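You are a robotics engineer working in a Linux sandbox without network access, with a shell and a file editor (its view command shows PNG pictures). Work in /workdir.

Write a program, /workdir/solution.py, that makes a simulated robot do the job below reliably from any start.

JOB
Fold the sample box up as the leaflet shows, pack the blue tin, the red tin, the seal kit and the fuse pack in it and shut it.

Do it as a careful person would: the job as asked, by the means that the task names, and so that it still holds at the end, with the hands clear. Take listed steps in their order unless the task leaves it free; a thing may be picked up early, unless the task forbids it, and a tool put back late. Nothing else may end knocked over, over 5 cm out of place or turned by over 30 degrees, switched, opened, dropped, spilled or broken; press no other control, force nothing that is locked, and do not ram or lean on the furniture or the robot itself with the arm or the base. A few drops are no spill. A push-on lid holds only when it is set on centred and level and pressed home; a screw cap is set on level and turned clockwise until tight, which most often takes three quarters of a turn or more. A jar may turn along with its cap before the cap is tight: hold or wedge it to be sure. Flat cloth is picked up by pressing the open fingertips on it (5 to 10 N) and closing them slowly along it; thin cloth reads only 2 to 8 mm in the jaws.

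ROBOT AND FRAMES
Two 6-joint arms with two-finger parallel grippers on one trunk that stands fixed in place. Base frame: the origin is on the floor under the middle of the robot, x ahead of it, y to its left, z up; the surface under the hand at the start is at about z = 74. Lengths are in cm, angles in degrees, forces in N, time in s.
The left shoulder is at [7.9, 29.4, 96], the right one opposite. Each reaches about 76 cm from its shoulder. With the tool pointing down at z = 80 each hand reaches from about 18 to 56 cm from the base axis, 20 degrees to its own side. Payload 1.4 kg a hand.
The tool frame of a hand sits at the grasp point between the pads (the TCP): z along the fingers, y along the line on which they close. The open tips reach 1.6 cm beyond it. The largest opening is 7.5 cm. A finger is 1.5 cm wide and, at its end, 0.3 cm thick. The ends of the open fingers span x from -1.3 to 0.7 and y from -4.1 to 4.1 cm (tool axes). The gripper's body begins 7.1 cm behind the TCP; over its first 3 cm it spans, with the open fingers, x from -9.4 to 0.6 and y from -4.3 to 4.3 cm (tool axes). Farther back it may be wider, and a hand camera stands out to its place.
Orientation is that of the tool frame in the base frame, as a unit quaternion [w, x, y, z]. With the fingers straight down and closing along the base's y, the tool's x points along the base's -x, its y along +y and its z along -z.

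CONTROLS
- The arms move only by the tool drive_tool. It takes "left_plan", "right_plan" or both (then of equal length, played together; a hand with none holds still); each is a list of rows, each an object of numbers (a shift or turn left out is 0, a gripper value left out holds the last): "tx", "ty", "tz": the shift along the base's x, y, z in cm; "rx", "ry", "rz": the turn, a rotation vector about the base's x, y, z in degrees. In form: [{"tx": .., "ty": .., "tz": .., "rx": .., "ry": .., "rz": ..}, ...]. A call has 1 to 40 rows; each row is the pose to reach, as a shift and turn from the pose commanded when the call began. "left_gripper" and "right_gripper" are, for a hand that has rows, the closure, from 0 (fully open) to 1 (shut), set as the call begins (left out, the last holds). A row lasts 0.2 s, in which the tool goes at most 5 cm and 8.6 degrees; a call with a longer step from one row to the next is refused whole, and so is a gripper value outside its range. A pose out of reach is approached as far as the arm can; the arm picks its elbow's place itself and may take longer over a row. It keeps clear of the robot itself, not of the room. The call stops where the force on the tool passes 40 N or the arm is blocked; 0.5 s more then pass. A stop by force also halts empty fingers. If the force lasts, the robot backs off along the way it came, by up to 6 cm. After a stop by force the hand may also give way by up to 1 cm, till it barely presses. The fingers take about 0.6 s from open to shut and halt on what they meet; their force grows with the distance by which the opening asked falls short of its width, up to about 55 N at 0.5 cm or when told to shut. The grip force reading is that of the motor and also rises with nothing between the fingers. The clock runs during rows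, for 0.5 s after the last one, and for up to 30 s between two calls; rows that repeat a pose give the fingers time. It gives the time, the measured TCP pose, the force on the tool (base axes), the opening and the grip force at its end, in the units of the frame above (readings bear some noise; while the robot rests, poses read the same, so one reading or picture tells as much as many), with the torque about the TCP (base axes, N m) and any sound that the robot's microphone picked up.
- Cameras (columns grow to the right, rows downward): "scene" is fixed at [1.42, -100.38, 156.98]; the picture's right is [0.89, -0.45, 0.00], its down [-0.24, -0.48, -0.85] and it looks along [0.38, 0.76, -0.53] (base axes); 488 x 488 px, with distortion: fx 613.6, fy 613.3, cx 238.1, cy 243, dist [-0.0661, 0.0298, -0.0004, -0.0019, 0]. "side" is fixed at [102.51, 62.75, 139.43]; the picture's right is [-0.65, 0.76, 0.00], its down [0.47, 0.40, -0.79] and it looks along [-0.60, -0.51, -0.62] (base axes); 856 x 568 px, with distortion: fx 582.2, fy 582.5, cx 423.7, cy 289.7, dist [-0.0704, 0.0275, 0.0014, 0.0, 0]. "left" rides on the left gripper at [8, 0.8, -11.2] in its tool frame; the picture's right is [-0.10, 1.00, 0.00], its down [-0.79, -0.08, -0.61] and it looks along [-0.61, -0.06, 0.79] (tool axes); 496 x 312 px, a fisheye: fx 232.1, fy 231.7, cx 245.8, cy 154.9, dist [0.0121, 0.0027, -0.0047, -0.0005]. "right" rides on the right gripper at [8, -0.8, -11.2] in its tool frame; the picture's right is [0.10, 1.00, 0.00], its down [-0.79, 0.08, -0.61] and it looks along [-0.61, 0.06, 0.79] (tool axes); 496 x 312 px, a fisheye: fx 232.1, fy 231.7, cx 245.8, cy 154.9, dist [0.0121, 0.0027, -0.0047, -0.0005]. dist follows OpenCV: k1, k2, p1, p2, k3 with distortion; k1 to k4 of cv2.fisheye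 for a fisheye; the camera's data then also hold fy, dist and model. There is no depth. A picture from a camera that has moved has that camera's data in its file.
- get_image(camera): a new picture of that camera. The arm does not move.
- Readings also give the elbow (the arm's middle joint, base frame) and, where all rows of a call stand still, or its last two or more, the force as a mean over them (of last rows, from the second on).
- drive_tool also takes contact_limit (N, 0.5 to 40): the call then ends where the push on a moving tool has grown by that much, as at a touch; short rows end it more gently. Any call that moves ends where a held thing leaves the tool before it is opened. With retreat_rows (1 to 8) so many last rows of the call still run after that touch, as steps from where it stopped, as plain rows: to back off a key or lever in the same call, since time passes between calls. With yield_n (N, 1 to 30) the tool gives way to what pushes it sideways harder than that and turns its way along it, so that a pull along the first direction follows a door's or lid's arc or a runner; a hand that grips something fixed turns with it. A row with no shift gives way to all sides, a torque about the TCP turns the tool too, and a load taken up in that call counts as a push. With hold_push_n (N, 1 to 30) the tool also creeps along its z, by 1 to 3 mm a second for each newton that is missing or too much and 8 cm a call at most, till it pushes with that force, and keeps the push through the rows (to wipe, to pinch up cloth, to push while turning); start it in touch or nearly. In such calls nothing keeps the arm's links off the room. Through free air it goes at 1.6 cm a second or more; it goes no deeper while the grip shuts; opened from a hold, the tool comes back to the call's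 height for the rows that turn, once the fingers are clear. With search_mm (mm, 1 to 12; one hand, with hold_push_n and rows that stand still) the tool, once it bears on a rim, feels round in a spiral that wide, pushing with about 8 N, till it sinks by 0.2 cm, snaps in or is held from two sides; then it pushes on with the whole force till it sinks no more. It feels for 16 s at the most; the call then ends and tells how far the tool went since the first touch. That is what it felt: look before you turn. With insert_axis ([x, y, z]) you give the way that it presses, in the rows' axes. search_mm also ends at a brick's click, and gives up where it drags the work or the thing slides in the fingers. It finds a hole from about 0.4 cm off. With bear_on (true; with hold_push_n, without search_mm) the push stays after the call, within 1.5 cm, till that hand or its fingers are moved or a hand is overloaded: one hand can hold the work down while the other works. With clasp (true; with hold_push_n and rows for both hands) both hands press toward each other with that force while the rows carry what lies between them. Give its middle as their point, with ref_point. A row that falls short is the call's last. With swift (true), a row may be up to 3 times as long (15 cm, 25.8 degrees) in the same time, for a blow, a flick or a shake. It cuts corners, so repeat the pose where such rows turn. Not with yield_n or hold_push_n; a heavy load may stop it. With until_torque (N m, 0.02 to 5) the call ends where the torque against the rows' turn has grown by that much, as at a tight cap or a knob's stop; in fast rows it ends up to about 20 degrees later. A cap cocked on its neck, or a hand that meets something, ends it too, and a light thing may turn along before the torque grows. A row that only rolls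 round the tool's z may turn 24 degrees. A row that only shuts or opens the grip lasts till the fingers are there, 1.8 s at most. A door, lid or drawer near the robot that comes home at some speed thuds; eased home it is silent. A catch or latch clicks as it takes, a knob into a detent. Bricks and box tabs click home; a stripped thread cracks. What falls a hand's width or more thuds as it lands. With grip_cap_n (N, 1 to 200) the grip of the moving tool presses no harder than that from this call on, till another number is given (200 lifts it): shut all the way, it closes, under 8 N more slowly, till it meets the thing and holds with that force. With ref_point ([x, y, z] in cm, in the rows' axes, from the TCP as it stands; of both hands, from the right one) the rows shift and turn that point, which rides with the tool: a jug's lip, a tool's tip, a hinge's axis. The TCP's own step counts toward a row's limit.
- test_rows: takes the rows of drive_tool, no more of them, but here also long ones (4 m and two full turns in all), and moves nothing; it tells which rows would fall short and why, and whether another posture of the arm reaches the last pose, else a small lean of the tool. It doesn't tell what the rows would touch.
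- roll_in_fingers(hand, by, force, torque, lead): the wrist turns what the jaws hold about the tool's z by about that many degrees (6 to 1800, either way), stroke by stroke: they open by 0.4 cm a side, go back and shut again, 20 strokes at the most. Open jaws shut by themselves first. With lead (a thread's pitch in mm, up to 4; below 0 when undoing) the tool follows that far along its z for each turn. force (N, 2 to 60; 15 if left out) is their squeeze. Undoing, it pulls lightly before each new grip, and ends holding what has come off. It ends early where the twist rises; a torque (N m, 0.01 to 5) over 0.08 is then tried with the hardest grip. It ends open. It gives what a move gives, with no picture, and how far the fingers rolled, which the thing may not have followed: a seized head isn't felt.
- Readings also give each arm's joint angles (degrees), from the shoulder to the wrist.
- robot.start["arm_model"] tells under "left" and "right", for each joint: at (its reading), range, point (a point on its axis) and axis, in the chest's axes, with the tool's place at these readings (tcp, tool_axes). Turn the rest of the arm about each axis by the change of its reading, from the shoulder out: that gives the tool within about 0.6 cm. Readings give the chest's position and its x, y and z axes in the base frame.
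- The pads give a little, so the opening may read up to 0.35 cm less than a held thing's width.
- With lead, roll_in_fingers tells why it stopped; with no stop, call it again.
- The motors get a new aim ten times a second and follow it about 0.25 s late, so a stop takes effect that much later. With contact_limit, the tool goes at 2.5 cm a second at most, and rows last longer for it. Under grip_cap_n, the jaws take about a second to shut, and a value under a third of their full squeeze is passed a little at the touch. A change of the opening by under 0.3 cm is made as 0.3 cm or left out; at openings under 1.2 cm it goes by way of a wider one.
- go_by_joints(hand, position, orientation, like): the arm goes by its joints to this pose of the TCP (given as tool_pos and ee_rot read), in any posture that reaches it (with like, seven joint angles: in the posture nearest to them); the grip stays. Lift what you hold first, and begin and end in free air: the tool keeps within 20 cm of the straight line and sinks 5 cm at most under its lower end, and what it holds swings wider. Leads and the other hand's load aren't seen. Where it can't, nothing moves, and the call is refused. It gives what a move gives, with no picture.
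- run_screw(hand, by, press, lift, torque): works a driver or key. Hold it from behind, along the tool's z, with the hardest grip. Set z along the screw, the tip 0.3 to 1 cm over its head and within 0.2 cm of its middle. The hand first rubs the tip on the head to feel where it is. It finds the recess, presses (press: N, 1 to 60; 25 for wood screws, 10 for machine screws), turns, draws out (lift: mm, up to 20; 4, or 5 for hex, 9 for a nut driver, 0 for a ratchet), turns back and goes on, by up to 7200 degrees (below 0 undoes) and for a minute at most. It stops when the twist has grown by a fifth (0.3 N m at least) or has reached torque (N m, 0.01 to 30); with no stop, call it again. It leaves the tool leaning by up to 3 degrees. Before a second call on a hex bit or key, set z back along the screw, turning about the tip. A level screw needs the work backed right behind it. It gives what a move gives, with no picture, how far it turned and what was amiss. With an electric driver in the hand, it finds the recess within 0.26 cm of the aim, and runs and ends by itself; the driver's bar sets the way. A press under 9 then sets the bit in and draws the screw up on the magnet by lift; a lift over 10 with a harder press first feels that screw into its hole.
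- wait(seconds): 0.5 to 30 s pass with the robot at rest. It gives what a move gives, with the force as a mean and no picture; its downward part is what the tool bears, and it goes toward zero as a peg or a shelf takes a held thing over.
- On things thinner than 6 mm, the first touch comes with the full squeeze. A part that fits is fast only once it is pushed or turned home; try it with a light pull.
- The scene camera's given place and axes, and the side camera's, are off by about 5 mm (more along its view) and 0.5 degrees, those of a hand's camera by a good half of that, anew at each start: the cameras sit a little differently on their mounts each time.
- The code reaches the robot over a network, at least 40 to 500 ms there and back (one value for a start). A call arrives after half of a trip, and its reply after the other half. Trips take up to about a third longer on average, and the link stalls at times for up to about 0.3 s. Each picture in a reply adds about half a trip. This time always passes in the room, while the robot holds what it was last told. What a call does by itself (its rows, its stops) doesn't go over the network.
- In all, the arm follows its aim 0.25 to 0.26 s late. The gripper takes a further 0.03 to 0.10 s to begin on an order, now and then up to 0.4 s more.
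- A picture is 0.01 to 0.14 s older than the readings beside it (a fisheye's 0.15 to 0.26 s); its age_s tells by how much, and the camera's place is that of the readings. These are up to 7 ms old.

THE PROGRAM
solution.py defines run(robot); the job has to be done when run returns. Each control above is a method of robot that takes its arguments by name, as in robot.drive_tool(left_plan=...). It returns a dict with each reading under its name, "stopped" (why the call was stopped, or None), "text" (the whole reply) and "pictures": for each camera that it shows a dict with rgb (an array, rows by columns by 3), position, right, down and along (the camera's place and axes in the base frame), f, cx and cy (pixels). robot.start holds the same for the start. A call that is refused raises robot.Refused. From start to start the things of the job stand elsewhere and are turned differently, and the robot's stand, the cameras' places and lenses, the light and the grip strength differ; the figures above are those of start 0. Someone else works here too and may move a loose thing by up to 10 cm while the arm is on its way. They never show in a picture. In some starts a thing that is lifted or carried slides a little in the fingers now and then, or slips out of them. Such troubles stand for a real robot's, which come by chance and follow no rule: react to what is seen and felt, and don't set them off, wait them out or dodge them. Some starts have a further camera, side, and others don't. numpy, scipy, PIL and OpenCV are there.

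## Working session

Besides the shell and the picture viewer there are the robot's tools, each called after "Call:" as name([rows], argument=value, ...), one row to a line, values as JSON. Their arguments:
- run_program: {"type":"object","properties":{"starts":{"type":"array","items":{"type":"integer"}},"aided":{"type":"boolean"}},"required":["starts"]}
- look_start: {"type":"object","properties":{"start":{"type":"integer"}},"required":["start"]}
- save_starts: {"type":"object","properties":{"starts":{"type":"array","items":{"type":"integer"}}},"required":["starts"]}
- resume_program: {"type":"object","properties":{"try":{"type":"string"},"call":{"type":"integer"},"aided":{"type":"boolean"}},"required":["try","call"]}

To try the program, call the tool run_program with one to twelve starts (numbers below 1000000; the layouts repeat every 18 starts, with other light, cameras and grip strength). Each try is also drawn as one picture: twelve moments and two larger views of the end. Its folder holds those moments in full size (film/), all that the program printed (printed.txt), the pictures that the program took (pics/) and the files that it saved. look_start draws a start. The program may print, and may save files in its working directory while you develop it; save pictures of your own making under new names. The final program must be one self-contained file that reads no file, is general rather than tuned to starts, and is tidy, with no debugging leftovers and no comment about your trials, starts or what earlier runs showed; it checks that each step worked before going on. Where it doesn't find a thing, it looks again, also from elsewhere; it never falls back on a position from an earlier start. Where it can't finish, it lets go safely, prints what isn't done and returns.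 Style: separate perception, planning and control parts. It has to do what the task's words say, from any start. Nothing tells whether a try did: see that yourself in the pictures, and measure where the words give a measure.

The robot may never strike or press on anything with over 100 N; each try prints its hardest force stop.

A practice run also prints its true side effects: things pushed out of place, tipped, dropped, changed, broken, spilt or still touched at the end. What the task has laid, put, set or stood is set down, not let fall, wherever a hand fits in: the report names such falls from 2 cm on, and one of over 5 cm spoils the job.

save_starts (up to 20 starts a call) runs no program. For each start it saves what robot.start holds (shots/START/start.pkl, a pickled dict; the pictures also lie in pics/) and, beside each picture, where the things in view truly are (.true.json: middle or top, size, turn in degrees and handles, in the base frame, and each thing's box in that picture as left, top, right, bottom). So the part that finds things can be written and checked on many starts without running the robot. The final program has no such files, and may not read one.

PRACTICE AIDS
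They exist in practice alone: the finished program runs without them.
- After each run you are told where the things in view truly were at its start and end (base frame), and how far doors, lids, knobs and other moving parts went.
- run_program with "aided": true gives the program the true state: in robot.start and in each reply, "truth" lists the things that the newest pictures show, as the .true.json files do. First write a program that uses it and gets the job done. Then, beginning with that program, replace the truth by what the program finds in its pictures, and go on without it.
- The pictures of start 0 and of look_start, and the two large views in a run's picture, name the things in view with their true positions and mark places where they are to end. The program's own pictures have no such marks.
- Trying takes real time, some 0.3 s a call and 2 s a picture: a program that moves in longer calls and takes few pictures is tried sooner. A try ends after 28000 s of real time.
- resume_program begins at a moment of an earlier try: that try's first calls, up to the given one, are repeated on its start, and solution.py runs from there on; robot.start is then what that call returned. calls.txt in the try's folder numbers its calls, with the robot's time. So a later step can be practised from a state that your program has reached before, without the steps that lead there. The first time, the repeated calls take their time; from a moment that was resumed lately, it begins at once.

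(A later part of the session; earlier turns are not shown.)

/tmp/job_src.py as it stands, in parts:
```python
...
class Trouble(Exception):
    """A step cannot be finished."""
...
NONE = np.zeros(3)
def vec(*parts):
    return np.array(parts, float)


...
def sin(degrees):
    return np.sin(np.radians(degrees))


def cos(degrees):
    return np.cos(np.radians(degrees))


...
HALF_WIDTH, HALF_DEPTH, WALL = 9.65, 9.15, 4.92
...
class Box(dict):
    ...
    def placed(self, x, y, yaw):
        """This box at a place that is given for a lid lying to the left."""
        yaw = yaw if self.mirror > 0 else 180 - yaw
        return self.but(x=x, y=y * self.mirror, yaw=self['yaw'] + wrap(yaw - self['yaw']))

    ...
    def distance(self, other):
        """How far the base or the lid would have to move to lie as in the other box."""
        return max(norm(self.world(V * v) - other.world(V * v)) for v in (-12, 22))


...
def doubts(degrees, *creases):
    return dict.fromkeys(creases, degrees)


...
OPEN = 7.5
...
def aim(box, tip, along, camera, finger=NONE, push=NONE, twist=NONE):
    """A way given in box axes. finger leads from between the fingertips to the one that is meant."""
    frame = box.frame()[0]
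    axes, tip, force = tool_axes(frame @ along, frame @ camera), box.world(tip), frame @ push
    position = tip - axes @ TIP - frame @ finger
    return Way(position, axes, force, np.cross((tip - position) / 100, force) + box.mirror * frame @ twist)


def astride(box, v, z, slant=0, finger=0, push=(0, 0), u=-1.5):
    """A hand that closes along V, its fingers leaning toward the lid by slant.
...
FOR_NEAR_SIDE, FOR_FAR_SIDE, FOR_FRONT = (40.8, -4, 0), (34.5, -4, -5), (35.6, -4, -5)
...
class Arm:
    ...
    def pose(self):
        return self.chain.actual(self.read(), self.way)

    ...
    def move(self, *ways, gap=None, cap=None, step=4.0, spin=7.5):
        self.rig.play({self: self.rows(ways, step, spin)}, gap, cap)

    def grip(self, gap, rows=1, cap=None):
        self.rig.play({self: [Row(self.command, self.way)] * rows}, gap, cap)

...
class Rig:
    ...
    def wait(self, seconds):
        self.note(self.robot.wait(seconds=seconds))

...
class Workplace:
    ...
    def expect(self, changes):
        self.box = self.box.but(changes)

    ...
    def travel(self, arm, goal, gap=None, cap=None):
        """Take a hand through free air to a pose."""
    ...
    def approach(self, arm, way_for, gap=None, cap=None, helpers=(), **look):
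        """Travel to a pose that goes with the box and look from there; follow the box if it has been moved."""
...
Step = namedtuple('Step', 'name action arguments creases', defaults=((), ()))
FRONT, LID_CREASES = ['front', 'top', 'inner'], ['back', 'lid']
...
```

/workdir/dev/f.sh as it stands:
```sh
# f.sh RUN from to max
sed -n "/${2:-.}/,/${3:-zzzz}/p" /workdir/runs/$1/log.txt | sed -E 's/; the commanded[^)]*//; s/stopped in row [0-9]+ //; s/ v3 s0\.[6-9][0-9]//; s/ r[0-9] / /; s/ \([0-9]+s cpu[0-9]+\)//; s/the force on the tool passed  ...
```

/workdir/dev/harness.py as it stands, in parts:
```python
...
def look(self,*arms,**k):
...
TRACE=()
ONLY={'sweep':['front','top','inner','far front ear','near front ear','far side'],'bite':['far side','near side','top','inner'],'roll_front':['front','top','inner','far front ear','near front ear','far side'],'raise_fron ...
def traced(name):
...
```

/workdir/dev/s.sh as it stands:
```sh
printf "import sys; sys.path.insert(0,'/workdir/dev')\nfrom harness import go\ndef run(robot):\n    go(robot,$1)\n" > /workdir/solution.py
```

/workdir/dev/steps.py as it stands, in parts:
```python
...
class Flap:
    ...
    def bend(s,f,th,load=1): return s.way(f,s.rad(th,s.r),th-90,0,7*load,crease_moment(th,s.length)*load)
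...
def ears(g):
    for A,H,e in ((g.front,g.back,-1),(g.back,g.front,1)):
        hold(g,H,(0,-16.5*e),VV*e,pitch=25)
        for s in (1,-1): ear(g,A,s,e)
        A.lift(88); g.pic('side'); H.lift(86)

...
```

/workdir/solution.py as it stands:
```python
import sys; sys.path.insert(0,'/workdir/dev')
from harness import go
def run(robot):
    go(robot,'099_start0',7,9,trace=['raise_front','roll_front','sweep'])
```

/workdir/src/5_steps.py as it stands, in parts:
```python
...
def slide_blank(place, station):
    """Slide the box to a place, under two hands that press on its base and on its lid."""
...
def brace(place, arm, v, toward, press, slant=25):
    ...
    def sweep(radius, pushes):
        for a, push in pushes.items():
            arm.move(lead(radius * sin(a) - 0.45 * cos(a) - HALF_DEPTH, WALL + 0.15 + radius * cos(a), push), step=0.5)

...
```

```bash
cd /workdir; sh dev/f.sh 103_start0 . zzz 60 150
```

```text
 394 l [-9.7 5.8 2.1] d[0.3 0 0.1] F[-3 4 1] g4.53 
 395 l [-10 5.9 1.9] d[0.2 0.1 -0.1] F[-2 1 0] g0.21 
 396 l [-9.8 6.1 2.8] d[0.1 0.2 -0.7] F[1 0 3] g0.21 
 397 r [-1.8 -16.2 3.6] d[0.1 -0.5 -0.2] F[-4 4 3] g7.38 f1
 398 l [-10.2 6 2 ] d[-0.5 0.3 -0 ] F[1 -1 -16] g0.21 f4 t2 i2
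 399 r [-2 -15 6.1] d[0.1 -0.6 -0.6] F[0 1 6] g7.39 f17 t11 i10
 400 r [-1.8 -7 7.8] d[0.4 0.4 0.7] F[1 4 -2] g7.38 f86 t1 i1
 401 r [-1.8 -7 7.8] d[0.4 0.4 0.7] F[2 4 -3] g7.38 f87 t1 i1
 402 r [-2.8 -16.7 10.6] d[-0.2 0 -0.3] F[0 0 1] g7.37 f46 t1 i1
 403 l [-9.8 6.1 1.6] d[0.1 0.4 -0.4] F[1 1 2] g3.01 f46 t1 i1
 404 l [-9.7 6 7.5] d[0.2 0.3 -0.5] F[0 0 1] g3.01 f46 t1 i1
 look 407 e(0.4,0.2,1) at(34.3,-2.6,-1) f48/46
== ck8 n407 t576 raise the front wall (34.3,-2.6,-1) f46 t1 i1 fs 81 ffe 82 fbe 80 ns 84 nfe 83 nbe 83
 414 r [-1.7 -12.3 6.5] d[0.3 1.5 1.3] F[6 1 -4] g7.39 f58 t36 i40 ffe 82 nfe 84 fs 81
 415 r [-1.7 -11.5 6.5] d[0.3 1.9 1.4] F[-3 1 -2] g7.38 f64 t35 i39 ffe 83 nfe 85 fs 80
 416 r [-1.7 -11 6.4] d[0.3 2 1.3] F[1 1 -4] g7.39 f67 t35 i38 ffe 84 nfe 85 fs 80
 417 r [-1.7 -10.4 5.9] d[0.3 2.1 1.1] F[2 1 -5] g7.39 f70 t38 i41 ffe 85 nfe 86 fs 80
 418 r [-1.6 -10.5 4.8] d[0.4 1.6 0.2] F[-1 0 -5] g7.40 f66 t50 i47 ffe 84 nfe 85 fs 80
 419 r [-1.5 -10.3 4.6] d[0.4 1.5 0.3] F[0 -1 -9] g7.41 f68 t52 i48 ffe 87 nfe 86 fs 80
 420 r [-1.5 -10.2 4.3] d[0.5 1.4 0.3] F[0 -1 -12] g7.43 f69 t50 i52 ffe 88 nfe 86 fs 81
 421 r [-2 -13.7 7.4] d[-0 0.1 -0.2] F[0 -1 4] g7.37 f59 t30 i30 ffe 83 nfe 83 fs 82
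 422 r [-2.1 -12 7.3] d[-0.1 -0.4 0.1] F[2 2 0] g7.37 f68 t32 i30 ffe 85 nfe 85 fs 81
 423 r [-2.1 -10.5 6.2] d[-0.1 -0.4 0 ] F[2 1 -2] g7.37 f71 t41 i39 ffe 85 nfe 86 fs 81
 424 r [-2 -9.7 4.5] d[-0 -0.5 -0 ] F[-2 0 -7] g7.40 f74 t50 i50 ffe 91 nfe 86 fs 81
 425 r [-1.9 -9.5 2.5] d[0 -0.6 -0.6] F[-4 -3 -4] g7.41 f80 t51 i74 ffe 89 nfe 89 fs 89
 426 r [-2 -9.6 1.8] d[-0.1 -1.1 -1.1] F[-1 -4 0] g5.82 f87 t47 i102 ffe 89 nfe 89 fs 89
 427 r [-2.1 -9.3 1.6] d[-0.2 -1 -0.7] F[0 -2 -2] g4.98 f88 t48 i105 ffe 89 nfe 89 fs 89
 428 r [-1.9 -8.5 0.9] d[0 -0.3 -0.5] F[5 2 -1] g4.42 f86 t46 i101 ffe 89 nfe 89 fs 89
 429 r [-1.9 -8.6 0.7] d[0.1 0.6 -0.7] F[1 -3 0] g2.22 f90 t41 i120 ffe 90 nfe 90 fs 89
 430 r [-1.9 -9.1 0.7] d[0.2 0.1 -0.7] F[3 -2 -1] g1.08 f91 t52 i124 ffe 90 nfe 90 fs 89
 431 r [-1.9 -9.2 0.7] d[0.1 0 -0.7] F[-2 -2 0] g0.83 f91 t56 i123 ffe 90 nfe 90 fs 89
== ck9 n431 t610 roll the front wall over (34.4,-2.5,-1) f91 t56 i123 fs 89 ffe 90 fbe 80 ns 89 nfe 90 nbe 83
FAIL 9 lock the tabs n 487 Trouble('the tabs do not click home') (34.4,-3.1,-1) f52 t38 i71 fs 84 ffe 82 fbe 80 ns 84 nfe 83 nbe 83
['click_home:1749']
```

```bash
cd /workdir; cat > /tmp/e.py <<'E'
import sys; sys.path.insert(0,'/workdir/dev'); from ed import sub
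sub(5,("def raise_front(place):","    for v, z, push, slant, gap in"),'''def over_ridge(angle, radius):
    """A place (v, z) on the outside of the front flap, when that leans in over the upright front wall."""
    return radius * sin(angle) - 0.45 * cos(angle) - HALF_DEPTH, WALL + 0.15 + radius * cos(angle)


def raise_front(place):
    """Lift the box by its near side to get a finger under the front flap, and push the front wall up.

    The finger goes on over the wall close to its top: the first of the two creases there has to take most of the bend.
    """
    arm, holder = place.front, place.back

    def holding(box, z, push=NONE):
        return aim(box, vec(-HALF_WIDTH - 2.5 * cos(box['near side']), 6, z), -Z, V, push=push)

    def under(v, z, push=(0, 0)):
        return astride(place.box, v, z, 45, -2.8, push, u=0)

    def arc(angle, radius):
        return under(-HALF_DEPTH - radius * cos(angle) - 0.25 * sin(angle), 0.15 + radius * sin(angle) - 0.25 * cos(angle),
                     vec(sin(angle), cos(angle) / 2) * 22 / radius)

    if place.box.distance(place.box.placed(*FOR_FRONT)) > 2.5:
        slide_blank(place, FOR_FRONT)
    place.travel(arm, under(-23, 9), 5.6)
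    place.approach(holder, lambda box: holding(box, 8), 4.5, helpers=[arm])
    holder.move(holding(place.box, 7), holding(place.box, 2), step=2)
    holder.grip(0, rows=3, cap=50)
    if not 0.08 < holder.gap < 0.7:
        raise Trouble('the near side is not between the fingers')
    holder.move(holding(place.box, 4.8))
    arm.move(under(-23, 4), under(-21.5, 0.5), under(-17.8, 0.5), step=2)
    holder.move(holding(place.box, 2, vec(0, -3, -12)), step=1.5)
    arm.move(arc(15, 8.7), arc(30, 8.3), step=1)
    arm.move(arc(50, 6.8), arc(70, 6.5), arc(86, 6.5), step=1.5)
    for angle, push in {15: (5.5, -2), 30: (6.5, -5), 45: (7, -10), 60: (5.5, -13), 75: (3.5, -16), 90: (2.5, -19)}.items():
        arm.move(under(*over_ridge(angle, 1.6), push), step=0.5)
    place.rig.wait(2)
    arm.move(under(-9.5, 6.8, (2, 0)), under(-13, 6.5), under(-17, 6), under(-19, 9), step=1.5)
    holder.move(holding(place.box, 2), gap=3)
    holder.move(holding(place.box, 8))
    place.expect({'front': 50, 'top': 35, 'inner': 10})
    place.look(holder, arm, creases=doubts(14, *FRONT))
    if place.box['front'] < 35 or place.box['top'] + place.box['inner'] < 20:
        raise Trouble('the front wall does not stay up')


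def roll_front(place):
    """Sweep the top and the inner wall over the ears and squeeze the inner wall against the front wall.

    The finger draws the front wall outward on its way down: leaning in, that would jam the sides and the ears.
    """
    arm = place.front

    def lead(v, z, push=(0, 0), slant=25, gap=OPEN):
        return astride(place.box, v, z, slant, gap / 2, push)

    if place.box['front'] < 30:
        raise_front(place)
    brace(place, place.back, 4.5, -V, 20, 33)
    if place.box['top'] + place.box['inner'] < 80:
        place.travel(arm, lead(-16, 8.5), OPEN)
        arm.move(lead(-13, 8.2), lead(-10, 8.5, (2, 0)), step=1.5)
        for angle, push in {50: (3, -2), 75: (1.5, -6), 95: (-1, -9)}.items():
            arm.move(lead(*over_ridge(angle, 3.8), push), step=0.5)
    else:
        place.travel(arm, lead(-12, 8, slant=50, gap=5.6), 5.6)
        arm.move(lead(-5.9, 7.5, (4, 0), 50, 5.6), lead(-5, 5.5, (3, -4), 30, 5.6), step=1)
''')
E
python3 /tmp/e.py; sh dev/s.sh "'099_start0',7,9,trace=['raise_front','roll_front','click_home']"; sed -i "s/'raise_front':\['front','top','inner'\]/'raise_front':['front','top','inner','far front ear','far side']/" dev/harness.py
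```

```text
(no output)
```

Call:
resume_program(try="099_start0", call=388, aided=true)

```text
start 0: the program ran to its end; ended at 585 s after 29 calls; force stops 0; side effects: none; picture: runs/104_start0/film.png
truly, at the start (base frame, cm): sample box middle [46.0, 0.4, 74.1], turned 6.0 degrees; blue tin middle [54.4, -24.9, 74.9], turned -44.0 degrees; sample box inside top [46.0, 0.5, 74.3], turned 6.0 degrees; red tin middle [54.4, -38.9, 74.9], turned 2.0 degrees; seal kit middle [34.7, 40.5, 74.9], turned 44.0 degrees; fuse pack middle [63.2, 46.7, 74.9], turned -28.0 degrees; sample box left front ear middle [35.1, -12.5, 74.1], turned to -0.0 degrees (shut 90.0, open 0.0); sample box left lid wing middle [32.7, 22.2, 74.1], turned to 0.0 degrees (shut 90.0, open 0.0); sample box left side middle [34.0, -0.8, 74.1], turned to 0.0 degrees (shut 90.0, open 0.0); sample box left back ear middle [32.8, 10.7, 74.1], turned to 0.0 degrees (shut 90.0, open 0.0); sample box lid middle [43.8, 23.0, 74.1], turned to 0.0 degrees (shut 90.0, open 0.0); sample box back wall middle [44.9, 11.9, 74.1], turned to -0.0 degrees (shut 90.0, open 0.0); sample box front wall middle [47.2, -11.2, 74.1], turned to -0.0 degrees (shut 90.0, open 0.0); sample box wall top middle [47.4, -14.0, 74.1], turned to -0.0 degrees (shut 90.0, open 0.0); sample box lid flap middle [42.7, 33.6, 74.1], turned to 0.0 degrees (shut 90.0, open 0.0); sample box inner wall middle [47.7, -16.7, 74.1], turned to 0.0 degrees (shut 90.0, open 0.0)
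truly, at the end (base frame, cm): sample box middle [34.2, -2.6, 74.2], turned -1.0 degrees; blue tin middle [52.6, -29.0, 74.9], turned -49.0 degrees; sample box inside top [34.2, -2.4, 74.3], turned -1.0 degrees; red tin middle [54.4, -38.9, 74.9], turned 2.0 degrees; seal kit middle [34.2, 44.3, 74.9], turned 50.0 degrees; fuse pack middle [63.2, 46.7, 74.9], turned -28.0 degrees; sample box inner wall middle [33.9, -16.6, 80.5], turned to 1.4 degrees (shut 90.0, open 0.0); sample box left back ear middle [27.3, 6.8, 76.9], turned to 82.8 degrees (shut 90.0, open 0.0); sample box left side middle [24.4, -2.3, 76.6], turned to 84.4 degrees (shut 90.0, open 0.0); sample box wall top middle [33.9, -15.0, 78.3], turned to 1.4 degrees (shut 90.0, open 0.0); sample box front wall middle [34.0, -13.3, 76.1], turned to 51.3 degrees (shut 90.0, open 0.0); sample box back wall middle [34.5, 9.0, 74.2], turned to -0.0 degrees (shut 90.0, open 0.0); sample box left front ear middle [27.0, -11.6, 76.9], turned to 83.1 degrees (shut 90.0, open 0.0); sample box right front ear middle [41.2, -12.0, 77.0], turned to 81.5 degrees (shut 90.0, open 0.0); sample box right back ear middle [41.8, 6.5, 77.0], turned to 80.2 degrees (shut 90.0, open 0.0); sample box left lid wing middle [23.7, 20.8, 74.2], turned to 0.1 degrees (shut 90.0, open 0.0)
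truly, parts that move: sample box left front ear turns from 90 (shut) to 0 (open) degrees: -0 at the start, -0 to 108 on the way, 83.1 at the end; sample box left lid wing turns from 90 (shut) to 0 (open) degrees: 0 at the start, 0 to 0.1 on the way, 0.1 at the end; sample box left side turns from 90 (shut) to 0 (open) degrees: 0 at the start, 0 to 92 on the way, 84.4 at the end; sample box left back ear turns from 90 (shut) to 0 (open) degrees: 0 at the start, 0 to 82.8 on the way, 82.8 at the end; sample box lid turns from 90 (shut) to 0 (open) degrees: 0 at the start, 0 to 0 on the way, 0 at the end; sample box back wall turns from 90 (shut) to 0 (open) degrees: -0 at the start, -1.2 to 0.1 on the way, -0 at the end; sample box front wall turns from 90 (shut) to 0 (open) degrees: -0 at the start, -0.3 to 91.3 on the way, 51.3 at the end; sample box wall top turns from 90 (shut) to 0 (open) degrees: -0 at the start, -0 to 11.4 on the way, 1.4 at the end
FAIL raise the front wall
```

```bash
cd /workdir; sh dev/f.sh 104_start0 . zzz 50 150 | tail -n +5
```

```text
 398 l [-10.1 6 1.5] d[-0.3 0.4 -0 ] F[3 -7 -13] g0.21 f3 t2 i1 ffe 81 fs 84
 399 r [-0.5 -15.9 5.5] d[0.1 -0.7 -0.6] F[-1 4 4] g5.61 f15 t11 i10 ffe 81 fs 84
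 400 r [-0.6 -8.5 8.6] d[0.1 -0 0 ] F[0 2 1] g5.60 f79 t4 i3 ffe 87 fs 81
 401 r [-0.7 -7.4 8.7] d[-0 0.3 0.2] F[1 3 -2] g5.60 f88 t4 i3 ffe 89 fs 81
 402 r [-0.6 -7.1 8.2] d[0.1 0.1 -0.2] F[0 5 0] g5.60 f90 t4 i2 ffe 90 fs 81
 403 r [-0.4 -7.3 7.8] d[0.3 -0.2 -0.4] F[4 7 -8] g5.57 f91 t3 i2 ffe 91 fs 81
 404 r [-0.3 -7.4 7.7] d[0.3 -0.5 -0.2] F[0 7 -13] g5.54 f91 t3 i2 ffe 91 fs 81
 405 r [-0.2 -7.4 7.6] d[0.4 -0.8 0.2] F[0 7 -20] g5.51 f91 t3 i2 ffe 92 fs 81
 406 r [-0.2 -7.3 7.6] d[0.4 -0.9 0.5] F[2 8 -25] g5.48 f91 t3 i2 ffe 96 fs 81
 407 r [-0.2 -7.3 7.6] d[0.4 -0.9 0.5] F[1 9 -25] g5.48 f91 t3 i2 ffe 96 fs 81
 408 r [-1.3 -17.4 11 ] d[-0.2 0 -0.2] F[0 0 1] g5.58 f52 t1 i1 ffe 82 fs 81
 409 l [-9.8 6 1.7] d[0 0.2 -0.3] F[-3 5 3] g3.01 f51 t1 i1 ffe 82 fs 81
 410 l [-9.8 6.1 7.5] d[0 0.4 -0.5] F[-2 0 3] g3.01 f51 t1 i1 ffe 82 fs 81
 look 413 e(0.4,0.1,1) at(34.2,-2.6,-1) f48/51 t13/1 i-5/1
FAIL 7 raise the front wall n 413 Trouble('the front wall does not stay up') (34.2,-2.6,-1) f51 t1 i1 fs 81 ffe 82 fbe 80 ns 84 nfe 83 nbe 83
['raise_front:1694']
```

```bash
cd /workdir; cat > /tmp/e.py <<'E'
import sys; sys.path.insert(0,'/workdir/dev'); from ed import sub
sub(5,("def over_ridge(","    def lead(v, z"),'''def under_flap(box, v, z, push=(0, 0)):
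    """The hand that has the front flap between its fingers, the lower fingertip at (v, z)."""
    return astride(box, v, z, 45, -2.8, push, u=-0.5)


def behind_front(box, angle, radius):
    """That fingertip pushing the front flap up at an angle."""
    return under_flap(box, -HALF_DEPTH - radius * cos(angle) - 0.25 * sin(angle), 0.15 + radius * sin(angle) - 0.25 * cos(angle),
                      vec(sin(angle), cos(angle) / 2) * 22 / radius)


def over_ridge(angle, radius):
    """A place (v, z) on the outside of the front flap, when that leans in over the upright front wall."""
    return radius * sin(angle) - 0.45 * cos(angle) - HALF_DEPTH, WALL + 0.15 + radius * cos(angle)


def raise_front(place):
    """Lift the box by its near side to get a finger under the front flap, and push the front wall up."""
    arm, holder = place.front, place.back

    def holding(box, z, push=NONE):
        return aim(box, vec(-HALF_WIDTH - 2.5 * cos(box['near side']), 6, z), -Z, V, push=push)

    if place.box.distance(place.box.placed(*FOR_FRONT)) > 2.5:
        slide_blank(place, FOR_FRONT)
    place.travel(arm, under_flap(place.box, -23, 9), 5.6)
    place.approach(holder, lambda box: holding(box, 8), 4.5, helpers=[arm])
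    box = place.box
    holder.move(holding(box, 7), holding(box, 2), step=2)
    holder.grip(0, rows=3, cap=50)
    if not 0.08 < holder.gap < 0.7:
        raise Trouble('the near side is not between the fingers')
    holder.move(holding(box, 4.8))
    arm.move(*[under_flap(box, v, z) for v, z in ((-23, 4), (-21.5, 0.5), (-17.8, 0.5))], step=2)
    holder.move(holding(box, 2, vec(0, -3, -12)), step=1.5)
    arm.move(behind_front(box, 15, 8.7), behind_front(box, 30, 8.3), step=1)
    arm.move(behind_front(box, 50, 6.8), behind_front(box, 70, 6), behind_front(box, 88, 6), step=1.5)
    place.rig.wait(2)
    arm.move(behind_front(box, 60, 6), under_flap(box, -15.5, 4), under_flap(box, -21, 9.5))
    holder.move(holding(box, 2), gap=3)
    holder.move(holding(box, 8))
    place.expect({'front': 50})
    place.look(holder, arm, creases=doubts(14, 'front'))
    if place.box['front'] < 35:
        raise Trouble('the front wall does not stay up')


def crease_top(place):
    """Push the flap over close to the top of the front wall: the first crease there has to take most of the bend."""
    arm = place.front
    if place.box['front'] < 30:
        raise_front(place)
    brace(place, place.back, 4.5, -V, 20, 33)
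    box = place.box
    place.travel(arm, under_flap(box, -21, 9.5), 5.6)
    arm.move(under_flap(box, -15.7, 4), behind_front(box, 55, 6.9), behind_front(box, 70, 6.9), behind_front(box, 88, 6.9), step=1.5)
    for angle, push in {15: (6, -1), 30: (8.5, -4), 45: (8.5, -8), 60: (6.5, -11.5), 75: (3.5, -14)}.items():
        arm.move(under_flap(box, *over_ridge(angle, 1.9), push), step=0.5)
    place.rig.wait(2)
    arm.move(under_flap(box, -9.5, 6.8, (2, 0)), *[under_flap(box, v, z) for v, z in ((-13, 6.5), (-17, 6), (-20, 9))], step=1.5)
    place.expect({'front': 52, 'top': 30, 'inner': 3})
    place.look(arm, place.back, creases=doubts(14, *FRONT))
    if place.box['top'] + place.box['inner'] < 15:
        raise Trouble('the top of the front wall takes no crease')


def roll_front(place):
    """Sweep the top and the inner wall over the ears and squeeze the inner wall against the front wall.

    The finger draws the front wall outward on its way down: leaning in, that would jam the sides and the ears.
    """
    arm = place.front

''',"""    if place.box['front'] < 30:
        raise_front(place)
    brace(place, place.back, 4.5, -V, 20, 33)
    if place.box['top'] + place.box['inner'] < 80""","""    brace(place, place.back, 4.5, -V, 20, 33)
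    if place.box['top'] + place.box['inner'] < 80""",
"         Step('roll the front","         Step('crease its top', crease_top, [], FRONT),\n         Step('roll the front")
E
python3 /tmp/e.py; sh dev/s.sh "'099_start0',7,10,trace=['crease_top','roll_front','click_home']"; sed -i "s/'raise_front':\[/'crease_top':[/" dev/harness.py
```

```text
(no output)
```

Call:
resume_program(try="099_start0", call=388, aided=true)

```text
start 0: the program ran to its end; ended at 600 s after 40 calls; force stops 0; side effects: sample box is still touched; picture: runs/105_start0/film.png
truly, at the start (base frame, cm): sample box middle [46.0, 0.4, 74.1], turned 6.0 degrees; blue tin middle [54.4, -24.9, 74.9], turned -44.0 degrees; sample box inside top [46.0, 0.5, 74.3], turned 6.0 degrees; red tin middle [54.4, -38.9, 74.9], turned 2.0 degrees; seal kit middle [34.7, 40.5, 74.9], turned 44.0 degrees; fuse pack middle [63.2, 46.7, 74.9], turned -28.0 degrees; sample box left front ear middle [35.1, -12.5, 74.1], turned to -0.0 degrees (shut 90.0, open 0.0); sample box left lid wing middle [32.7, 22.2, 74.1], turned to 0.0 degrees (shut 90.0, open 0.0); sample box left side middle [34.0, -0.8, 74.1], turned to 0.0 degrees (shut 90.0, open 0.0); sample box left back ear middle [32.8, 10.7, 74.1], turned to 0.0 degrees (shut 90.0, open 0.0); sample box lid middle [43.8, 23.0, 74.1], turned to 0.0 degrees (shut 90.0, open 0.0); sample box back wall middle [44.9, 11.9, 74.1], turned to -0.0 degrees (shut 90.0, open 0.0); sample box front wall middle [47.2, -11.2, 74.1], turned to -0.0 degrees (shut 90.0, open 0.0); sample box wall top middle [47.4, -14.0, 74.1], turned to -0.0 degrees (shut 90.0, open 0.0); sample box lid flap middle [42.7, 33.6, 74.1], turned to 0.0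 degrees (shut 90.0, open 0.0); sample box inner wall middle [47.7, -16.7, 74.1], turned to 0.0 degrees (shut 90.0, open 0.0)
truly, at the end (base frame, cm): sample box middle [34.2, -2.5, 74.1], turned -1.0 degrees; blue tin middle [52.6, -29.0, 74.9], turned -49.0 degrees; sample box inside top [34.2, -2.4, 74.3], turned -1.0 degrees; red tin middle [54.4, -38.9, 74.9], turned 2.0 degrees; seal kit middle [34.2, 44.3, 74.9], turned 50.0 degrees; fuse pack middle [63.2, 46.7, 74.9], turned -28.0 degrees; sample box back wall middle [34.5, 9.1, 74.1], turned to 0.0 degrees (shut 90.0, open 0.0); sample box inner wall middle [33.9, -16.0, 80.9], turned to 1.4 degrees (shut 90.0, open 0.0); sample box left back ear middle [26.5, 6.8, 77.4], turned to 82.7 degrees (shut 90.0, open 0.0); sample box right back ear middle [42.2, 6.6, 77.3], turned to 80.2 degrees (shut 90.0, open 0.0); sample box wall top middle [33.9, -14.6, 78.5], turned to 1.4 degrees (shut 90.0, open 0.0); sample box left side middle [23.7, -2.3, 76.5], turned to 70.5 degrees (shut 90.0, open 0.0); sample box right side middle [44.6, -2.8, 76.5], turned to 72.3 degrees (shut 90.0, open 0.0); sample box front wall middle [34.0, -13.1, 76.2], turned to 56.5 degrees (shut 90.0, open 0.0); sample box right front ear middle [41.6, -11.9, 77.4], turned to 81.9 degrees (shut 90.0, open 0.0); sample box left front ear middle [26.3, -11.5, 77.4], turned to 82.9 degrees (shut 90.0, open 0.0)
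truly, parts that move: sample box left front ear turns from 90 (shut) to 0 (open) degrees: -0 at the start, -0 to 134.8 on the way, 82.9 at the end; sample box left lid wing turns from 90 (shut) to 0 (open) degrees: 0 at the start, 0 to 0.1 on the way, 0.1 at the end; sample box left side turns from 90 (shut) to 0 (open) degrees: 0 at the start, 0 to 92 on the way, 70.5 at the end; sample box left back ear turns from 90 (shut) to 0 (open) degrees: 0 at the start, 0 to 82.8 on the way, 82.7 at the end; sample box lid turns from 90 (shut) to 0 (open) degrees: 0 at the start, 0 to 0 on the way, 0 at the end; sample box back wall turns from 90 (shut) to 0 (open) degrees: -0 at the start, -1.1 to -0 on the way, 0 at the end; sample box front wall turns from 90 (shut) to 0 (open) degrees: -0 at the start, -0.3 to 100.6 on the way, 56.5 at the end; sample box wall top turns from 90 (shut) to 0 (open) degrees: -0 at the start, -0 to 11.5 on the way, 1.4 at the end
FAIL crease its top
```

```bash
cd /workdir; sh dev/f.sh 105_start0 . zzz 50 150
```

```text
 look 407 e(0.4,0.5,0) at(34.2,-2.5,-1) f44/42
== ck8 n407 t574 raise the front wall (34.2,-2.5,-1) f42 t1 i1 fs 81 ffe 82 fbe 80 ns 84 nfe 83 nbe 83
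 413 r [-1 -7.9 9.2] d[-0.1 0.3 0.2] F[0 3 1] g5.60 f88 t2 i1 ffe 89 fs 80
 414 r [-0.9 -7.2 9.3] d[-0 0.4 0.5] F[2 5 0] g5.60 f91 t6 i4 ffe 95 fs 80
 415 r [-0.9 -6.7 9.2] d[-0 0.5 0.5] F[1 6 -2] g5.60 f93 t11 i7 ffe 108 fs 80
 416 r [-0.8 -6.9 7.8] d[0.1 -0.2 -0.6] F[0 6 -4] g5.60 f95 t5 i2 ffe 125 fs 79
 417 r [-0.8 -6.7 7.7] d[0.1 -0.4 -0.3] F[-1 6 -9] g5.56 f97 t4 i2 ffe 138 fs 78
 418 r [-0.7 -6.5 7.6] d[0.2 -0.5 0 ] F[2 6 -14] g5.52 f100 t4 i2 ffe 146 fs 76
 419 r [-0.7 -6.4 7.6] d[0.2 -0.5 0 ] F[1 5 -15] g5.52 f101 t4 i2 ffe 140 fs 73
 420 r [-1.1 -18.5 10.7] d[-0.1 0 -0.2] F[1 -1 2] g5.58 f56 t1 i1 ffe 82 fs 72
 look 424 v4 s0.63 e(0.3,0.6,0) at(34.2,-2.5,-1) f54/56 t16/1 i-11/1
FAIL 8 crease its top n 424 Trouble('the top of the front wall takes no crease') (34.2,-2.5,-1) f56 t1 i1 fs 72 ffe 82 fbe 80 ns 70 nfe 83 nbe 83
['crease_top:1713']
```

```bash
cd /workdir; cat > /tmp/e.py <<'E'
import sys; sys.path.insert(0,'/workdir/dev'); from ed import sub
sub(5,("def under_flap(","def raise_front("),'',
("    if place.box.distance(place.box.placed(*FOR_FRONT)) > 2.5:\n        slide_blank(place, FOR_FRONT)\n    place.travel(arm, under_flap","    arm.move(lead(-8.4, 1.4"),
'''    def under(v, z, push=(0, 0)):
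        return astride(place.box, v, z, 45, -2.8, push, u=-0.5)

    if place.box.distance(place.box.placed(*FOR_FRONT)) > 2.5:
        slide_blank(place, FOR_FRONT)
    place.travel(arm, under(-23, 9), 5.6)
    place.approach(holder, lambda box: holding(box, 8), 4.5, helpers=[arm])
    holder.move(holding(place.box, 7), holding(place.box, 2), step=2)
    holder.grip(0, rows=3, cap=50)
    if not 0.08 < holder.gap < 0.7:
        raise Trouble('the near side is not between the fingers')
    holder.move(holding(place.box, 4.8))
    arm.move(under(-23, 4), under(-21.5, 0.5), under(-17.8, 0.5), step=2)
    holder.move(holding(place.box, 2, vec(0, -3, -12)), step=1.5)
    arm.move(under(*behind_front(15, 8.7)), under(*behind_front(30, 8.3)), step=1)
    arm.move(*[under(*behind_front(angle, radius)) for angle, radius in ((50, 6.8), (70, 6), (91, 6))], step=1.5)
    place.rig.wait(3)
    arm.move(under(*behind_front(60, 6)), under(-15.5, 4), under(-21, 9.5))
    holder.move(holding(place.box, 2), gap=3)
    holder.move(holding(place.box, 8))
    place.expect({'front': 50})
    place.look(holder, arm, creases=doubts(14, 'front'))
    if place.box['front'] < 35:
        raise Trouble('the front wall does not stay up')


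def roll_front(place):
    """Sweep the top and the inner wall over the ears and squeeze the inner wall against the front wall.

    The finger keeps close to the wall, so that the first crease takes most of the bend. On its way down it draws the
    front wall outward, which would else jam the sides and the ears.
    """
    arm = place.front

    def lead(v, z, push=(0, 0), slant=25, gap=5.8):
        return astride(place.box, v, z, slant, gap / 2, push)

    if place.box['front'] < 30:
        raise_front(place)
    brace(place, place.back, 4.5, -V, 20, 33)
    if place.box['top'] + place.box['inner'] < 80:
        place.travel(arm, lead(-21, 8, slant=45), 5.8)
        arm.move(lead(-17.5, 5.5, slant=45), *[lead(*behind_front(angle, 8), 45) for angle in (55, 72, 90)], step=1.5)
        for angle, radius, push, slant in ((20, 3.1, (6.5, -1.5), 40), (40, 3.3, (7, -4.5), 35), (55, 3.6, (5, -7), 30),
                                           (75, 3.8, (1.5, -8), 25), (95, 3.8, (-1, -9), 20)):
            arm.move(lead(radius * sin(angle) - 0.45 * cos(angle) - HALF_DEPTH, WALL + 0.15 + radius * cos(angle), push, slant),
                     step=0.5)
    else:
        place.travel(arm, lead(-12, 8, slant=50), 5.8)
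        arm.move(lead(-5.9, 7.5, (4, 0), 50), lead(-5, 5.5, (3, -4), 30), step=1)
    for v, z, push, slant, gap in ((-5.3, 3.6, (-2.5, -9), 14, 5.8), (-5.5, 2.6, (-2, -7), 6, 4.8), (-5.7, 1.4, (-1, -5), 0, 4.3)):
        arm.move(lead(v, z, push, slant, gap), gap=gap, step=0.6, spin=4)
''',"         Step('crease its top', crease_top, [], FRONT),\n","")
sub(3,"def on_lid(",'''def behind_front(angle, radius):
    """The place (v, z) and the push of a fingertip that holds the front flap up at an angle."""
    return (-HALF_DEPTH - radius * cos(angle) - 0.25 * sin(angle), CARD / 2 + radius * sin(angle) - 0.25 * cos(angle),
            vec(sin(angle), cos(angle) / 2) * 28 / radius)


def on_lid(''')
E
python3 /tmp/e.py; grep -n "def raise_front" -A12 src/5_steps.py; sh dev/s.sh "'105_start0',8,9,trace=['roll_front','click_home']"
```

```text
389:def raise_front(place):
390-    """Lift the box by its near side to get a finger under the front flap, and push the front wall up."""
391-    arm, holder = place.front, place.back
392-
393-    def holding(box, z, push=NONE):
394-        return aim(box, vec(-HALF_WIDTH - 2.5 * cos(box['near side']), 6, z), -Z, V, push=push)
395-
396-    def under(v, z, push=(0, 0)):
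397-        return astride(place.box, v, z, 45, -2.8, push, u=-0.5)
398-
399-    if place.box.distance(place.box.placed(*FOR_FRONT)) > 2.5:
400-        slide_blank(place, FOR_FRONT)
401-    place.travel(arm, under(-23, 9), 5.6)
```

Call:
resume_program(try="105_start0", call=407, aided=true)

```text
start 0: the program ran to its end; ended at 619 s after 28 calls; force stops 0; side effects: none; picture: runs/106_start0/film.png
truly, at the start (base frame, cm): sample box middle [46.0, 0.4, 74.1], turned 6.0 degrees; blue tin middle [54.4, -24.9, 74.9], turned -44.0 degrees; sample box inside top [46.0, 0.5, 74.3], turned 6.0 degrees; red tin middle [54.4, -38.9, 74.9], turned 2.0 degrees; seal kit middle [34.7, 40.5, 74.9], turned 44.0 degrees; fuse pack middle [63.2, 46.7, 74.9], turned -28.0 degrees; sample box left front ear middle [35.1, -12.5, 74.1], turned to -0.0 degrees (shut 90.0, open 0.0); sample box left lid wing middle [32.7, 22.2, 74.1], turned to 0.0 degrees (shut 90.0, open 0.0); sample box left side middle [34.0, -0.8, 74.1], turned to 0.0 degrees (shut 90.0, open 0.0); sample box left back ear middle [32.8, 10.7, 74.1], turned to 0.0 degrees (shut 90.0, open 0.0); sample box lid middle [43.8, 23.0, 74.1], turned to 0.0 degrees (shut 90.0, open 0.0); sample box back wall middle [44.9, 11.9, 74.1], turned to -0.0 degrees (shut 90.0, open 0.0); sample box front wall middle [47.2, -11.2, 74.1], turned to -0.0 degrees (shut 90.0, open 0.0); sample box wall top middle [47.4, -14.0, 74.1], turned to -0.0 degrees (shut 90.0, open 0.0); sample box lid flap middle [42.7, 33.6, 74.1], turned to 0.0 degrees (shut 90.0, open 0.0); sample box inner wall middle [47.7, -16.7, 74.1], turned to 0.0 degrees (shut 90.0, open 0.0)
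truly, at the end (base frame, cm): sample box middle [34.2, -2.6, 74.1], turned -1.0 degrees; blue tin middle [52.6, -29.0, 74.9], turned -49.0 degrees; sample box inside top [34.2, -2.5, 74.3], turned -1.0 degrees; red tin middle [54.4, -38.9, 74.9], turned 2.0 degrees; seal kit middle [34.2, 44.3, 74.9], turned 50.0 degrees; fuse pack middle [63.2, 46.7, 74.9], turned -28.0 degrees; sample box wall top middle [34.0, -11.5, 79.1], turned to 79.1 degrees (shut 90.0, open 0.0); sample box inner wall middle [34.0, -11.1, 76.8], turned to 99.9 degrees (shut 90.0, open 0.0); sample box front wall middle [34.0, -11.8, 76.6], turned to 89.5 degrees (shut 90.0, open 0.0); sample box left front ear middle [27.3, -11.3, 76.7], turned to 89.6 degrees (shut 90.0, open 0.0); sample box left back ear middle [27.4, 6.7, 76.7], turned to 82.7 degrees (shut 90.0, open 0.0); sample box right front ear middle [40.8, -11.6, 76.7], turned to 89.6 degrees (shut 90.0, open 0.0); sample box right back ear middle [41.4, 6.5, 76.7], turned to 80.2 degrees (shut 90.0, open 0.0); sample box back wall middle [34.5, 9.0, 74.2], turned to 0.0 degrees (shut 90.0, open 0.0); sample box left side middle [24.5, -2.4, 76.6], turned to 88.7 degrees (shut 90.0, open 0.0); sample box right side middle [43.9, -2.8, 76.6], turned to 88.7 degrees (shut 90.0, open 0.0)
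truly, parts that move: sample box left front ear turns from 90 (shut) to 0 (open) degrees: -0 at the start, -0 to 115.2 on the way, 89.6 at the end; sample box left lid wing turns from 90 (shut) to 0 (open) degrees: 0 at the start, 0 to 0.1 on the way, 0.1 at the end; sample box left side turns from 90 (shut) to 0 (open) degrees: 0 at the start, 0 to 92 on the way, 88.7 at the end; sample box left back ear turns from 90 (shut) to 0 (open) degrees: 0 at the start, 0 to 82.8 on the way, 82.7 at the end; sample box lid turns from 90 (shut) to 0 (open) degrees: 0 at the start, 0 to 0 on the way, 0 at the end; sample box back wall turns from 90 (shut) to 0 (open) degrees: -0 at the start, -1.1 to -0 on the way, 0 at the end; sample box front wall turns from 90 (shut) to 0 (open) degrees: -0 at the start, -0.3 to 93 on the way, 89.5 at the end; sample box wall top turns from 90 (shut) to 0 (open) degrees: -0 at the start, -0 to 83.1 on the way, 79.1 at the end
```

```bash
cd /workdir; sh dev/f.sh 106_start0 . zzz 36 150
```

```text
 414 r [-1.9 -11.7 6.4] d[-0 0.3 0.3] F[-3 3 0] g5.88 f89 t4 i3 ffe 90 nfe 90 fs 80
 415 r [-2.1 -10.6 6.5] d[-0.1 0.7 0.4] F[3 4 0] g5.87 f92 t11 i8 ffe 100 nfe 104 fs 80
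 416 r [-2.1 -9.6 6.2] d[-0.1 0.7 0.3] F[0 4 -3] g5.88 f93 t24 i13 ffe 107 nfe 115 fs 80
 417 r [-2 -8.9 5.6] d[-0.1 0.6 -0.1] F[1 2 -4] g5.90 f93 t43 i13 ffe 107 nfe 115 fs 80
 418 r [-2 -8.6 4.9] d[-0.1 0.1 0.1] F[2 3 -7] g5.91 f92 t60 i13 ffe 106 nfe 106 fs 82
 419 r [-2 -8.6 4.5] d[-0.1 -0 0.8] F[0 3 -12] g5.92 f92 t52 i36 ffe 106 nfe 105 fs 83
 420 r [-1.9 -8.6 4.5] d[-0 -0 1.6] F[2 3 -17] g5.91 f92 t49 i42 ffe 105 nfe 105 fs 83
 421 r [-1.9 -8.2 4.7] d[-0 0.2 2.4] F[3 4 -21] g4.79 f92 t47 i49 ffe 105 nfe 104 fs 84
 422 r [-2 -8 4.7] d[-0.1 0.4 3.3] F[2 3 -22] g4.17 f91 t43 i60 ffe 103 nfe 102 fs 85
 423 r [-1.8 -8.7 2 ] d[0.1 0.7 0.6] F[-1 -2 -4] g2.01 f88 t83 i79 ffe 90 nfe 90 fs 89
 424 r [-1.8 -8.9 1.9] d[0.1 0.6 0.5] F[1 0 -5] g1.58 f90 t77 i90 ffe 90 nfe 90 fs 88
 425 r [-1.9 -9.1 2 ] d[0.1 0.3 0.6] F[-3 -2 -4] g0.86 f90 t70 i110 ffe 90 nfe 90 fs 88
== ck9 n425 t598 roll the front wall over (34.2,-2.6,-1) f90 t70 i110 fs 88 ffe 90 fbe 80 ns 88 nfe 90 nbe 83
 426 r [-1.8 -8.7 2 ] d[0 0.3 0.1] F[1 0 0] g1.72 f89 t68 i98
 427 r [-1.9 -8.7 2 ] d[-0 0.6 0.1] F[5 3 -1] g1.72 f89 t68 i98
 428 r [-1.8 -9.1 2 ] d[0.1 0.2 0.1] F[-2 -1 0] g0.89 f90 t71 i109
 429 r [-1.9 -9.3 1.3] d[-0 -0 -0] F[0 -16 -25] g0.92 f90 t74 i106
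 430 r [-1.9 -9.3 1.2] d[0 0 -0.1] F[0 -15 -25] g0.91 f90 t78 i102
 TEXT 431 613.4 ['heard: click, click']
 431 r [-1.8 -9.3 1.1] d[0.1 0 -0.2] F[0 -16 -25] g0.91 f90 t80 i100
 432 r [-1.8 -9.1 1.3] d[0.1 0.1 -0.1] F[0 0 -3] g0.90 f90 t80 i100
 433 r [-2.1 -9.3 1.2] d[-0.3 -0.1 -0.1] F[0 0 1] g2.20 f90 t79 i100
 434 r [-2.1 -9.4 7.9] d[-0.1 -0.1 -0.1] F[6 2 0] g2.20 f90 t79 i100
== ck10 n435 t619 lock the tabs (34.2,-2.6,-1) f90 t79 i100 fs 89 ffe 90 fbe 80 ns 89 nfe 90 nbe 83
```

```bash
cd /workdir; cat > /tmp/e.py <<'E'
import sys; sys.path.insert(0,'/workdir/dev'); from ed import sub
sub(5,"""((20, 3.1, (6.5, -1.5), 40), (40, 3.3, (7, -4.5), 35), (55, 3.6, (5, -7), 30),
                                           (75, 3.8, (1.5, -8), 25), (95, 3.8, (-1, -9), 20))""",
"""((20, 3.1, (5.5, -1), 40), (40, 3.3, (5, -3.5), 35), (55, 3.6, (2.5, -5), 30),
                                           (75, 3.9, (-1, -6), 25), (95, 4, (-2.5, -8), 20))""",
"""((-5.3, 3.6, (-2.5, -9), 14, 5.8), (-5.5, 2.6, (-2, -7), 6, 4.8), (-5.7, 1.4, (-1, -5), 0, 4.3)):
        arm.move(lead(v, z, push, slant, gap), gap=gap, step=0.6, spin=4)
""","""((-5.3, 3.6, (-2.5, -8), 14, 5.8), (-5.5, 2.6, (-2, -6), 6, 4.8), (-5.7, 1.4, (-1, -5), 0, 4.3)):
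        for pull in (0, 2, 4):
            arm.move(lead(v - pull / 4, z, vec(*push) - (pull, 0), slant, gap), gap=gap, step=0.6, spin=4)
            if arm.pose().tip[2] < arm.way.tip[2] + 0.8:
                break
""")
E
python3 /tmp/e.py; sh dev/s.sh "'105_start0',8,10,trace=['roll_front','raise_lid']"
```

```text
(no output)
```

Call:
resume_program(try="105_start0", call=407, aided=true)

```text
start 0: the program ran to its end; ended at 747 s after 80 calls; force stops 0; side effects: none; picture: runs/107_start0/film.png
truly, at the start (base frame, cm): sample box middle [46.0, 0.4, 74.1], turned 6.0 degrees; blue tin middle [54.4, -24.9, 74.9], turned -44.0 degrees; sample box inside top [46.0, 0.5, 74.3], turned 6.0 degrees; red tin middle [54.4, -38.9, 74.9], turned 2.0 degrees; seal kit middle [34.7, 40.5, 74.9], turned 44.0 degrees; fuse pack middle [63.2, 46.7, 74.9], turned -28.0 degrees; sample box left front ear middle [35.1, -12.5, 74.1], turned to -0.0 degrees (shut 90.0, open 0.0); sample box left lid wing middle [32.7, 22.2, 74.1], turned to 0.0 degrees (shut 90.0, open 0.0); sample box left side middle [34.0, -0.8, 74.1], turned to 0.0 degrees (shut 90.0, open 0.0); sample box left back ear middle [32.8, 10.7, 74.1], turned to 0.0 degrees (shut 90.0, open 0.0); sample box lid middle [43.8, 23.0, 74.1], turned to 0.0 degrees (shut 90.0, open 0.0); sample box back wall middle [44.9, 11.9, 74.1], turned to -0.0 degrees (shut 90.0, open 0.0); sample box front wall middle [47.2, -11.2, 74.1], turned to -0.0 degrees (shut 90.0, open 0.0); sample box wall top middle [47.4, -14.0, 74.1], turned to -0.0 degrees (shut 90.0, open 0.0); sample box lid flap middle [42.7, 33.6, 74.1], turned to 0.0 degrees (shut 90.0, open 0.0); sample box inner wall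 middle [47.7, -16.7, 74.1], turned to 0.0 degrees (shut 90.0, open 0.0)
truly, at the end (base frame, cm): sample box middle [34.3, -3.5, 74.2], turned -1.0 degrees; blue tin middle [52.6, -29.0, 74.9], turned -49.0 degrees; sample box inside top [34.3, -3.3, 74.3], turned -1.0 degrees; red tin middle [54.4, -38.9, 74.9], turned 2.0 degrees; seal kit middle [34.2, 44.3, 74.9], turned 50.0 degrees; fuse pack middle [63.2, 46.7, 74.9], turned -28.0 degrees; sample box wall top middle [34.2, -12.3, 79.1], turned to 74.8 degrees (shut 90.0, open 0.0); sample box inner wall middle [34.2, -12.0, 76.8], turned to 104.0 degrees (shut 90.0, open 0.0); sample box front wall middle [34.2, -12.7, 76.6], turned to 89.6 degrees (shut 90.0, open 0.0); sample box left front ear middle [27.4, -12.3, 76.7], turned to 89.6 degrees (shut 90.0, open 0.0); sample box left back ear middle [27.4, 5.8, 76.7], turned to 82.7 degrees (shut 90.0, open 0.0); sample box right front ear middle [41.0, -12.4, 76.7], turned to 89.6 degrees (shut 90.0, open 0.0); sample box right back ear middle [41.4, 5.7, 76.7], turned to 80.1 degrees (shut 90.0, open 0.0); sample box back wall middle [34.4, 8.1, 74.1], turned to -0.0 degrees (shut 90.0, open 0.0); sample box left side middle [24.5, -3.4, 76.6], turned to 88.6 degrees (shut 90.0, open 0.0); sample box right side middle [44.0, -3.6, 76.6], turned to 88.5 degrees (shut 90.0, open 0.0)
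truly, parts that move: sample box left front ear turns from 90 (shut) to 0 (open) degrees: -0 at the start, -0 to 114.6 on the way, 89.6 at the end; sample box left lid wing turns from 90 (shut) to 0 (open) degrees: 0 at the start, 0 to 0.1 on the way, 0.1 at the end; sample box left side turns from 90 (shut) to 0 (open) degrees: 0 at the start, 0 to 88.8 on the way, 88.6 at the end; sample box left back ear turns from 90 (shut) to 0 (open) degrees: 0 at the start, 0 to 82.8 on the way, 82.7 at the end; sample box lid turns from 90 (shut) to 0 (open) degrees: 0 at the start, 0 to 0 on the way, 0 at the end; sample box back wall turns from 90 (shut) to 0 (open) degrees: -0 at the start, -0 to -0 on the way, -0 at the end; sample box front wall turns from 90 (shut) to 0 (open) degrees: -0 at the start, -0 to 93 on the way, 89.6 at the end; sample box wall top turns from 90 (shut) to 0 (open) degrees: -0 at the start, -0 to 79.4 on the way, 74.8 at the end
FAIL lock the tabs
```

```bash
cd /workdir; sh dev/f.sh 107_start0 . zzz 36 150
```

```text
 414 r [-1.9 -11.7 6.4] d[0 0.3 0.3] F[-5 4 2] g5.87 f89 t4 i3 ffe 90 nfe 90 fs 80
 415 r [-2 -10.7 6.5] d[-0.1 0.5 0.4] F[-1 3 2] g5.87 f92 t10 i8 ffe 97 nfe 101 fs 80
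 416 r [-2 -9.9 6.3] d[-0.1 0.4 0.4] F[2 5 -4] g5.88 f93 t20 i12 ffe 106 nfe 115 fs 80
 417 r [-2 -9.3 5.9] d[-0 0.2 0.2] F[4 3 -6] g5.89 f93 t37 i13 ffe 106 nfe 114 fs 80
 418 r [-1.9 -8.8 5 ] d[0 -0.2 0.2] F[2 2 -6] g5.91 f92 t59 i13 ffe 105 nfe 104 fs 82
 419 r [-1.9 -8.7 4.4] d[-0 -0.3 0.7] F[2 1 -12] g5.92 f92 t52 i39 ffe 104 nfe 103 fs 83
 420 r [-1.9 -8.8 4.5] d[0 -0.1 1.6] F[1 3 -16] g5.91 f92 t50 i43 ffe 104 nfe 103 fs 83
 421 r [-1.7 -9 4.3] d[0.2 0.2 1.4] F[-1 -2 -15] g5.92 f92 t49 i48 ffe 103 nfe 102 fs 84
 422 r [-1.8 -10.6 2.6] d[0.1 -0.9 -0.3] F[2 -3 -6] g5.93 f88 t58 i94 ffe 89 nfe 89 fs 88
 423 r [-2.2 -9.4 1.7] d[-0.3 -1.1 -0.6] F[1 1 -3] g4.87 f88 t55 i101 ffe 89 nfe 89 fs 88
 424 r [-2.1 -8.6 0.7] d[-0.2 -0.3 -0.7] F[2 1 -1] g4.33 f88 t52 i98 ffe 89 nfe 89 fs 88
 425 r [-1.9 -8.8 0.6] d[-0 0.5 -0.8] F[-3 -4 1] g1.75 f90 t52 i117 ffe 90 nfe 90 fs 88
 426 r [-2 -9.2 0.6] d[-0.1 0.1 -0.8] F[5 0 -1] g0.86 f91 t57 i122 ffe 90 nfe 90 fs 88
 427 r [-2 -9.2 0.6] d[-0.1 0.1 -0.8] F[2 -1 -1] g0.86 f91 t58 i121 ffe 90 nfe 90 fs 88
== ck9 n427 t601 roll the front wall over (34.2,-2.6,-1) f91 t58 i121 fs 88 ffe 90 fbe 80 ns 88 nfe 90 nbe 83
FAIL 9 lock the tabs n 483 Trouble('the tabs do not click home') (34.3,-3.5,-1) f90 t75 i104 fs 88 ffe 90 fbe 80 ns 89 nfe 90 nbe 83
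['click_home:1752']
```

```bash
cd /workdir; cat > /tmp/e.py <<'E'
import sys; sys.path.insert(0,'/workdir/dev'); from ed import sub
sub(5,("        for angle, radius, push, slant in ((20","    else:\n        place.travel(arm, lead(-12, 8"),
"""        sweep(3.2, 0, {20: (5.5, -1), 40: (5, -3.5), 60: (3, -6)}, 35)
        arm.move(lead(-9, 8.4, slant=30), lead(-10.5, 8.8, slant=30), step=1)
        sweep(4.1, 0.4, {50: (0, -2), 75: (-1, -6), 95: (-2, -8), 110: (-2.5, -7)}, 22)
""",
"""    if place.box['front'] < 30:
        raise_front(place)
""","""    def sweep(radius, out, pushes, slant):
        for a, push in pushes.items():
            arm.move(lead(radius * sin(a) - 0.45 * cos(a) - HALF_DEPTH - out, WALL + 0.15 + radius * cos(a), push, slant), step=0.5)

    if place.box['front'] < 30:
        raise_front(place)
""",
"((-5.3, 3.6, (-2.5, -8), 14, 5.8), (-5.5, 2.6, (-2, -6), 6, 4.8), (-5.7, 1.4, (-1, -5), 0, 4.3))","((-5.5, 2.7, (-2, -6), 8, 5), (-5.7, 1.5, (-1, -5), 0, 4.3))",
"""    The finger keeps close to the wall, so that the first crease takes most of the bend. On its way down it draws the
    front wall outward, which would else jam the sides and the ears.
""","""    A first sweep close to the wall breaks the crease of the top, which has to take most of the bend. The second one
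    lets the front wall lean outward, since leaning inward it jams the sides and the ears.
""")
E
python3 /tmp/e.py; sh dev/s.sh "'105_start0',8,10,trace=['roll_front','sweep','raise_lid']"
```

```text
(no output)
```

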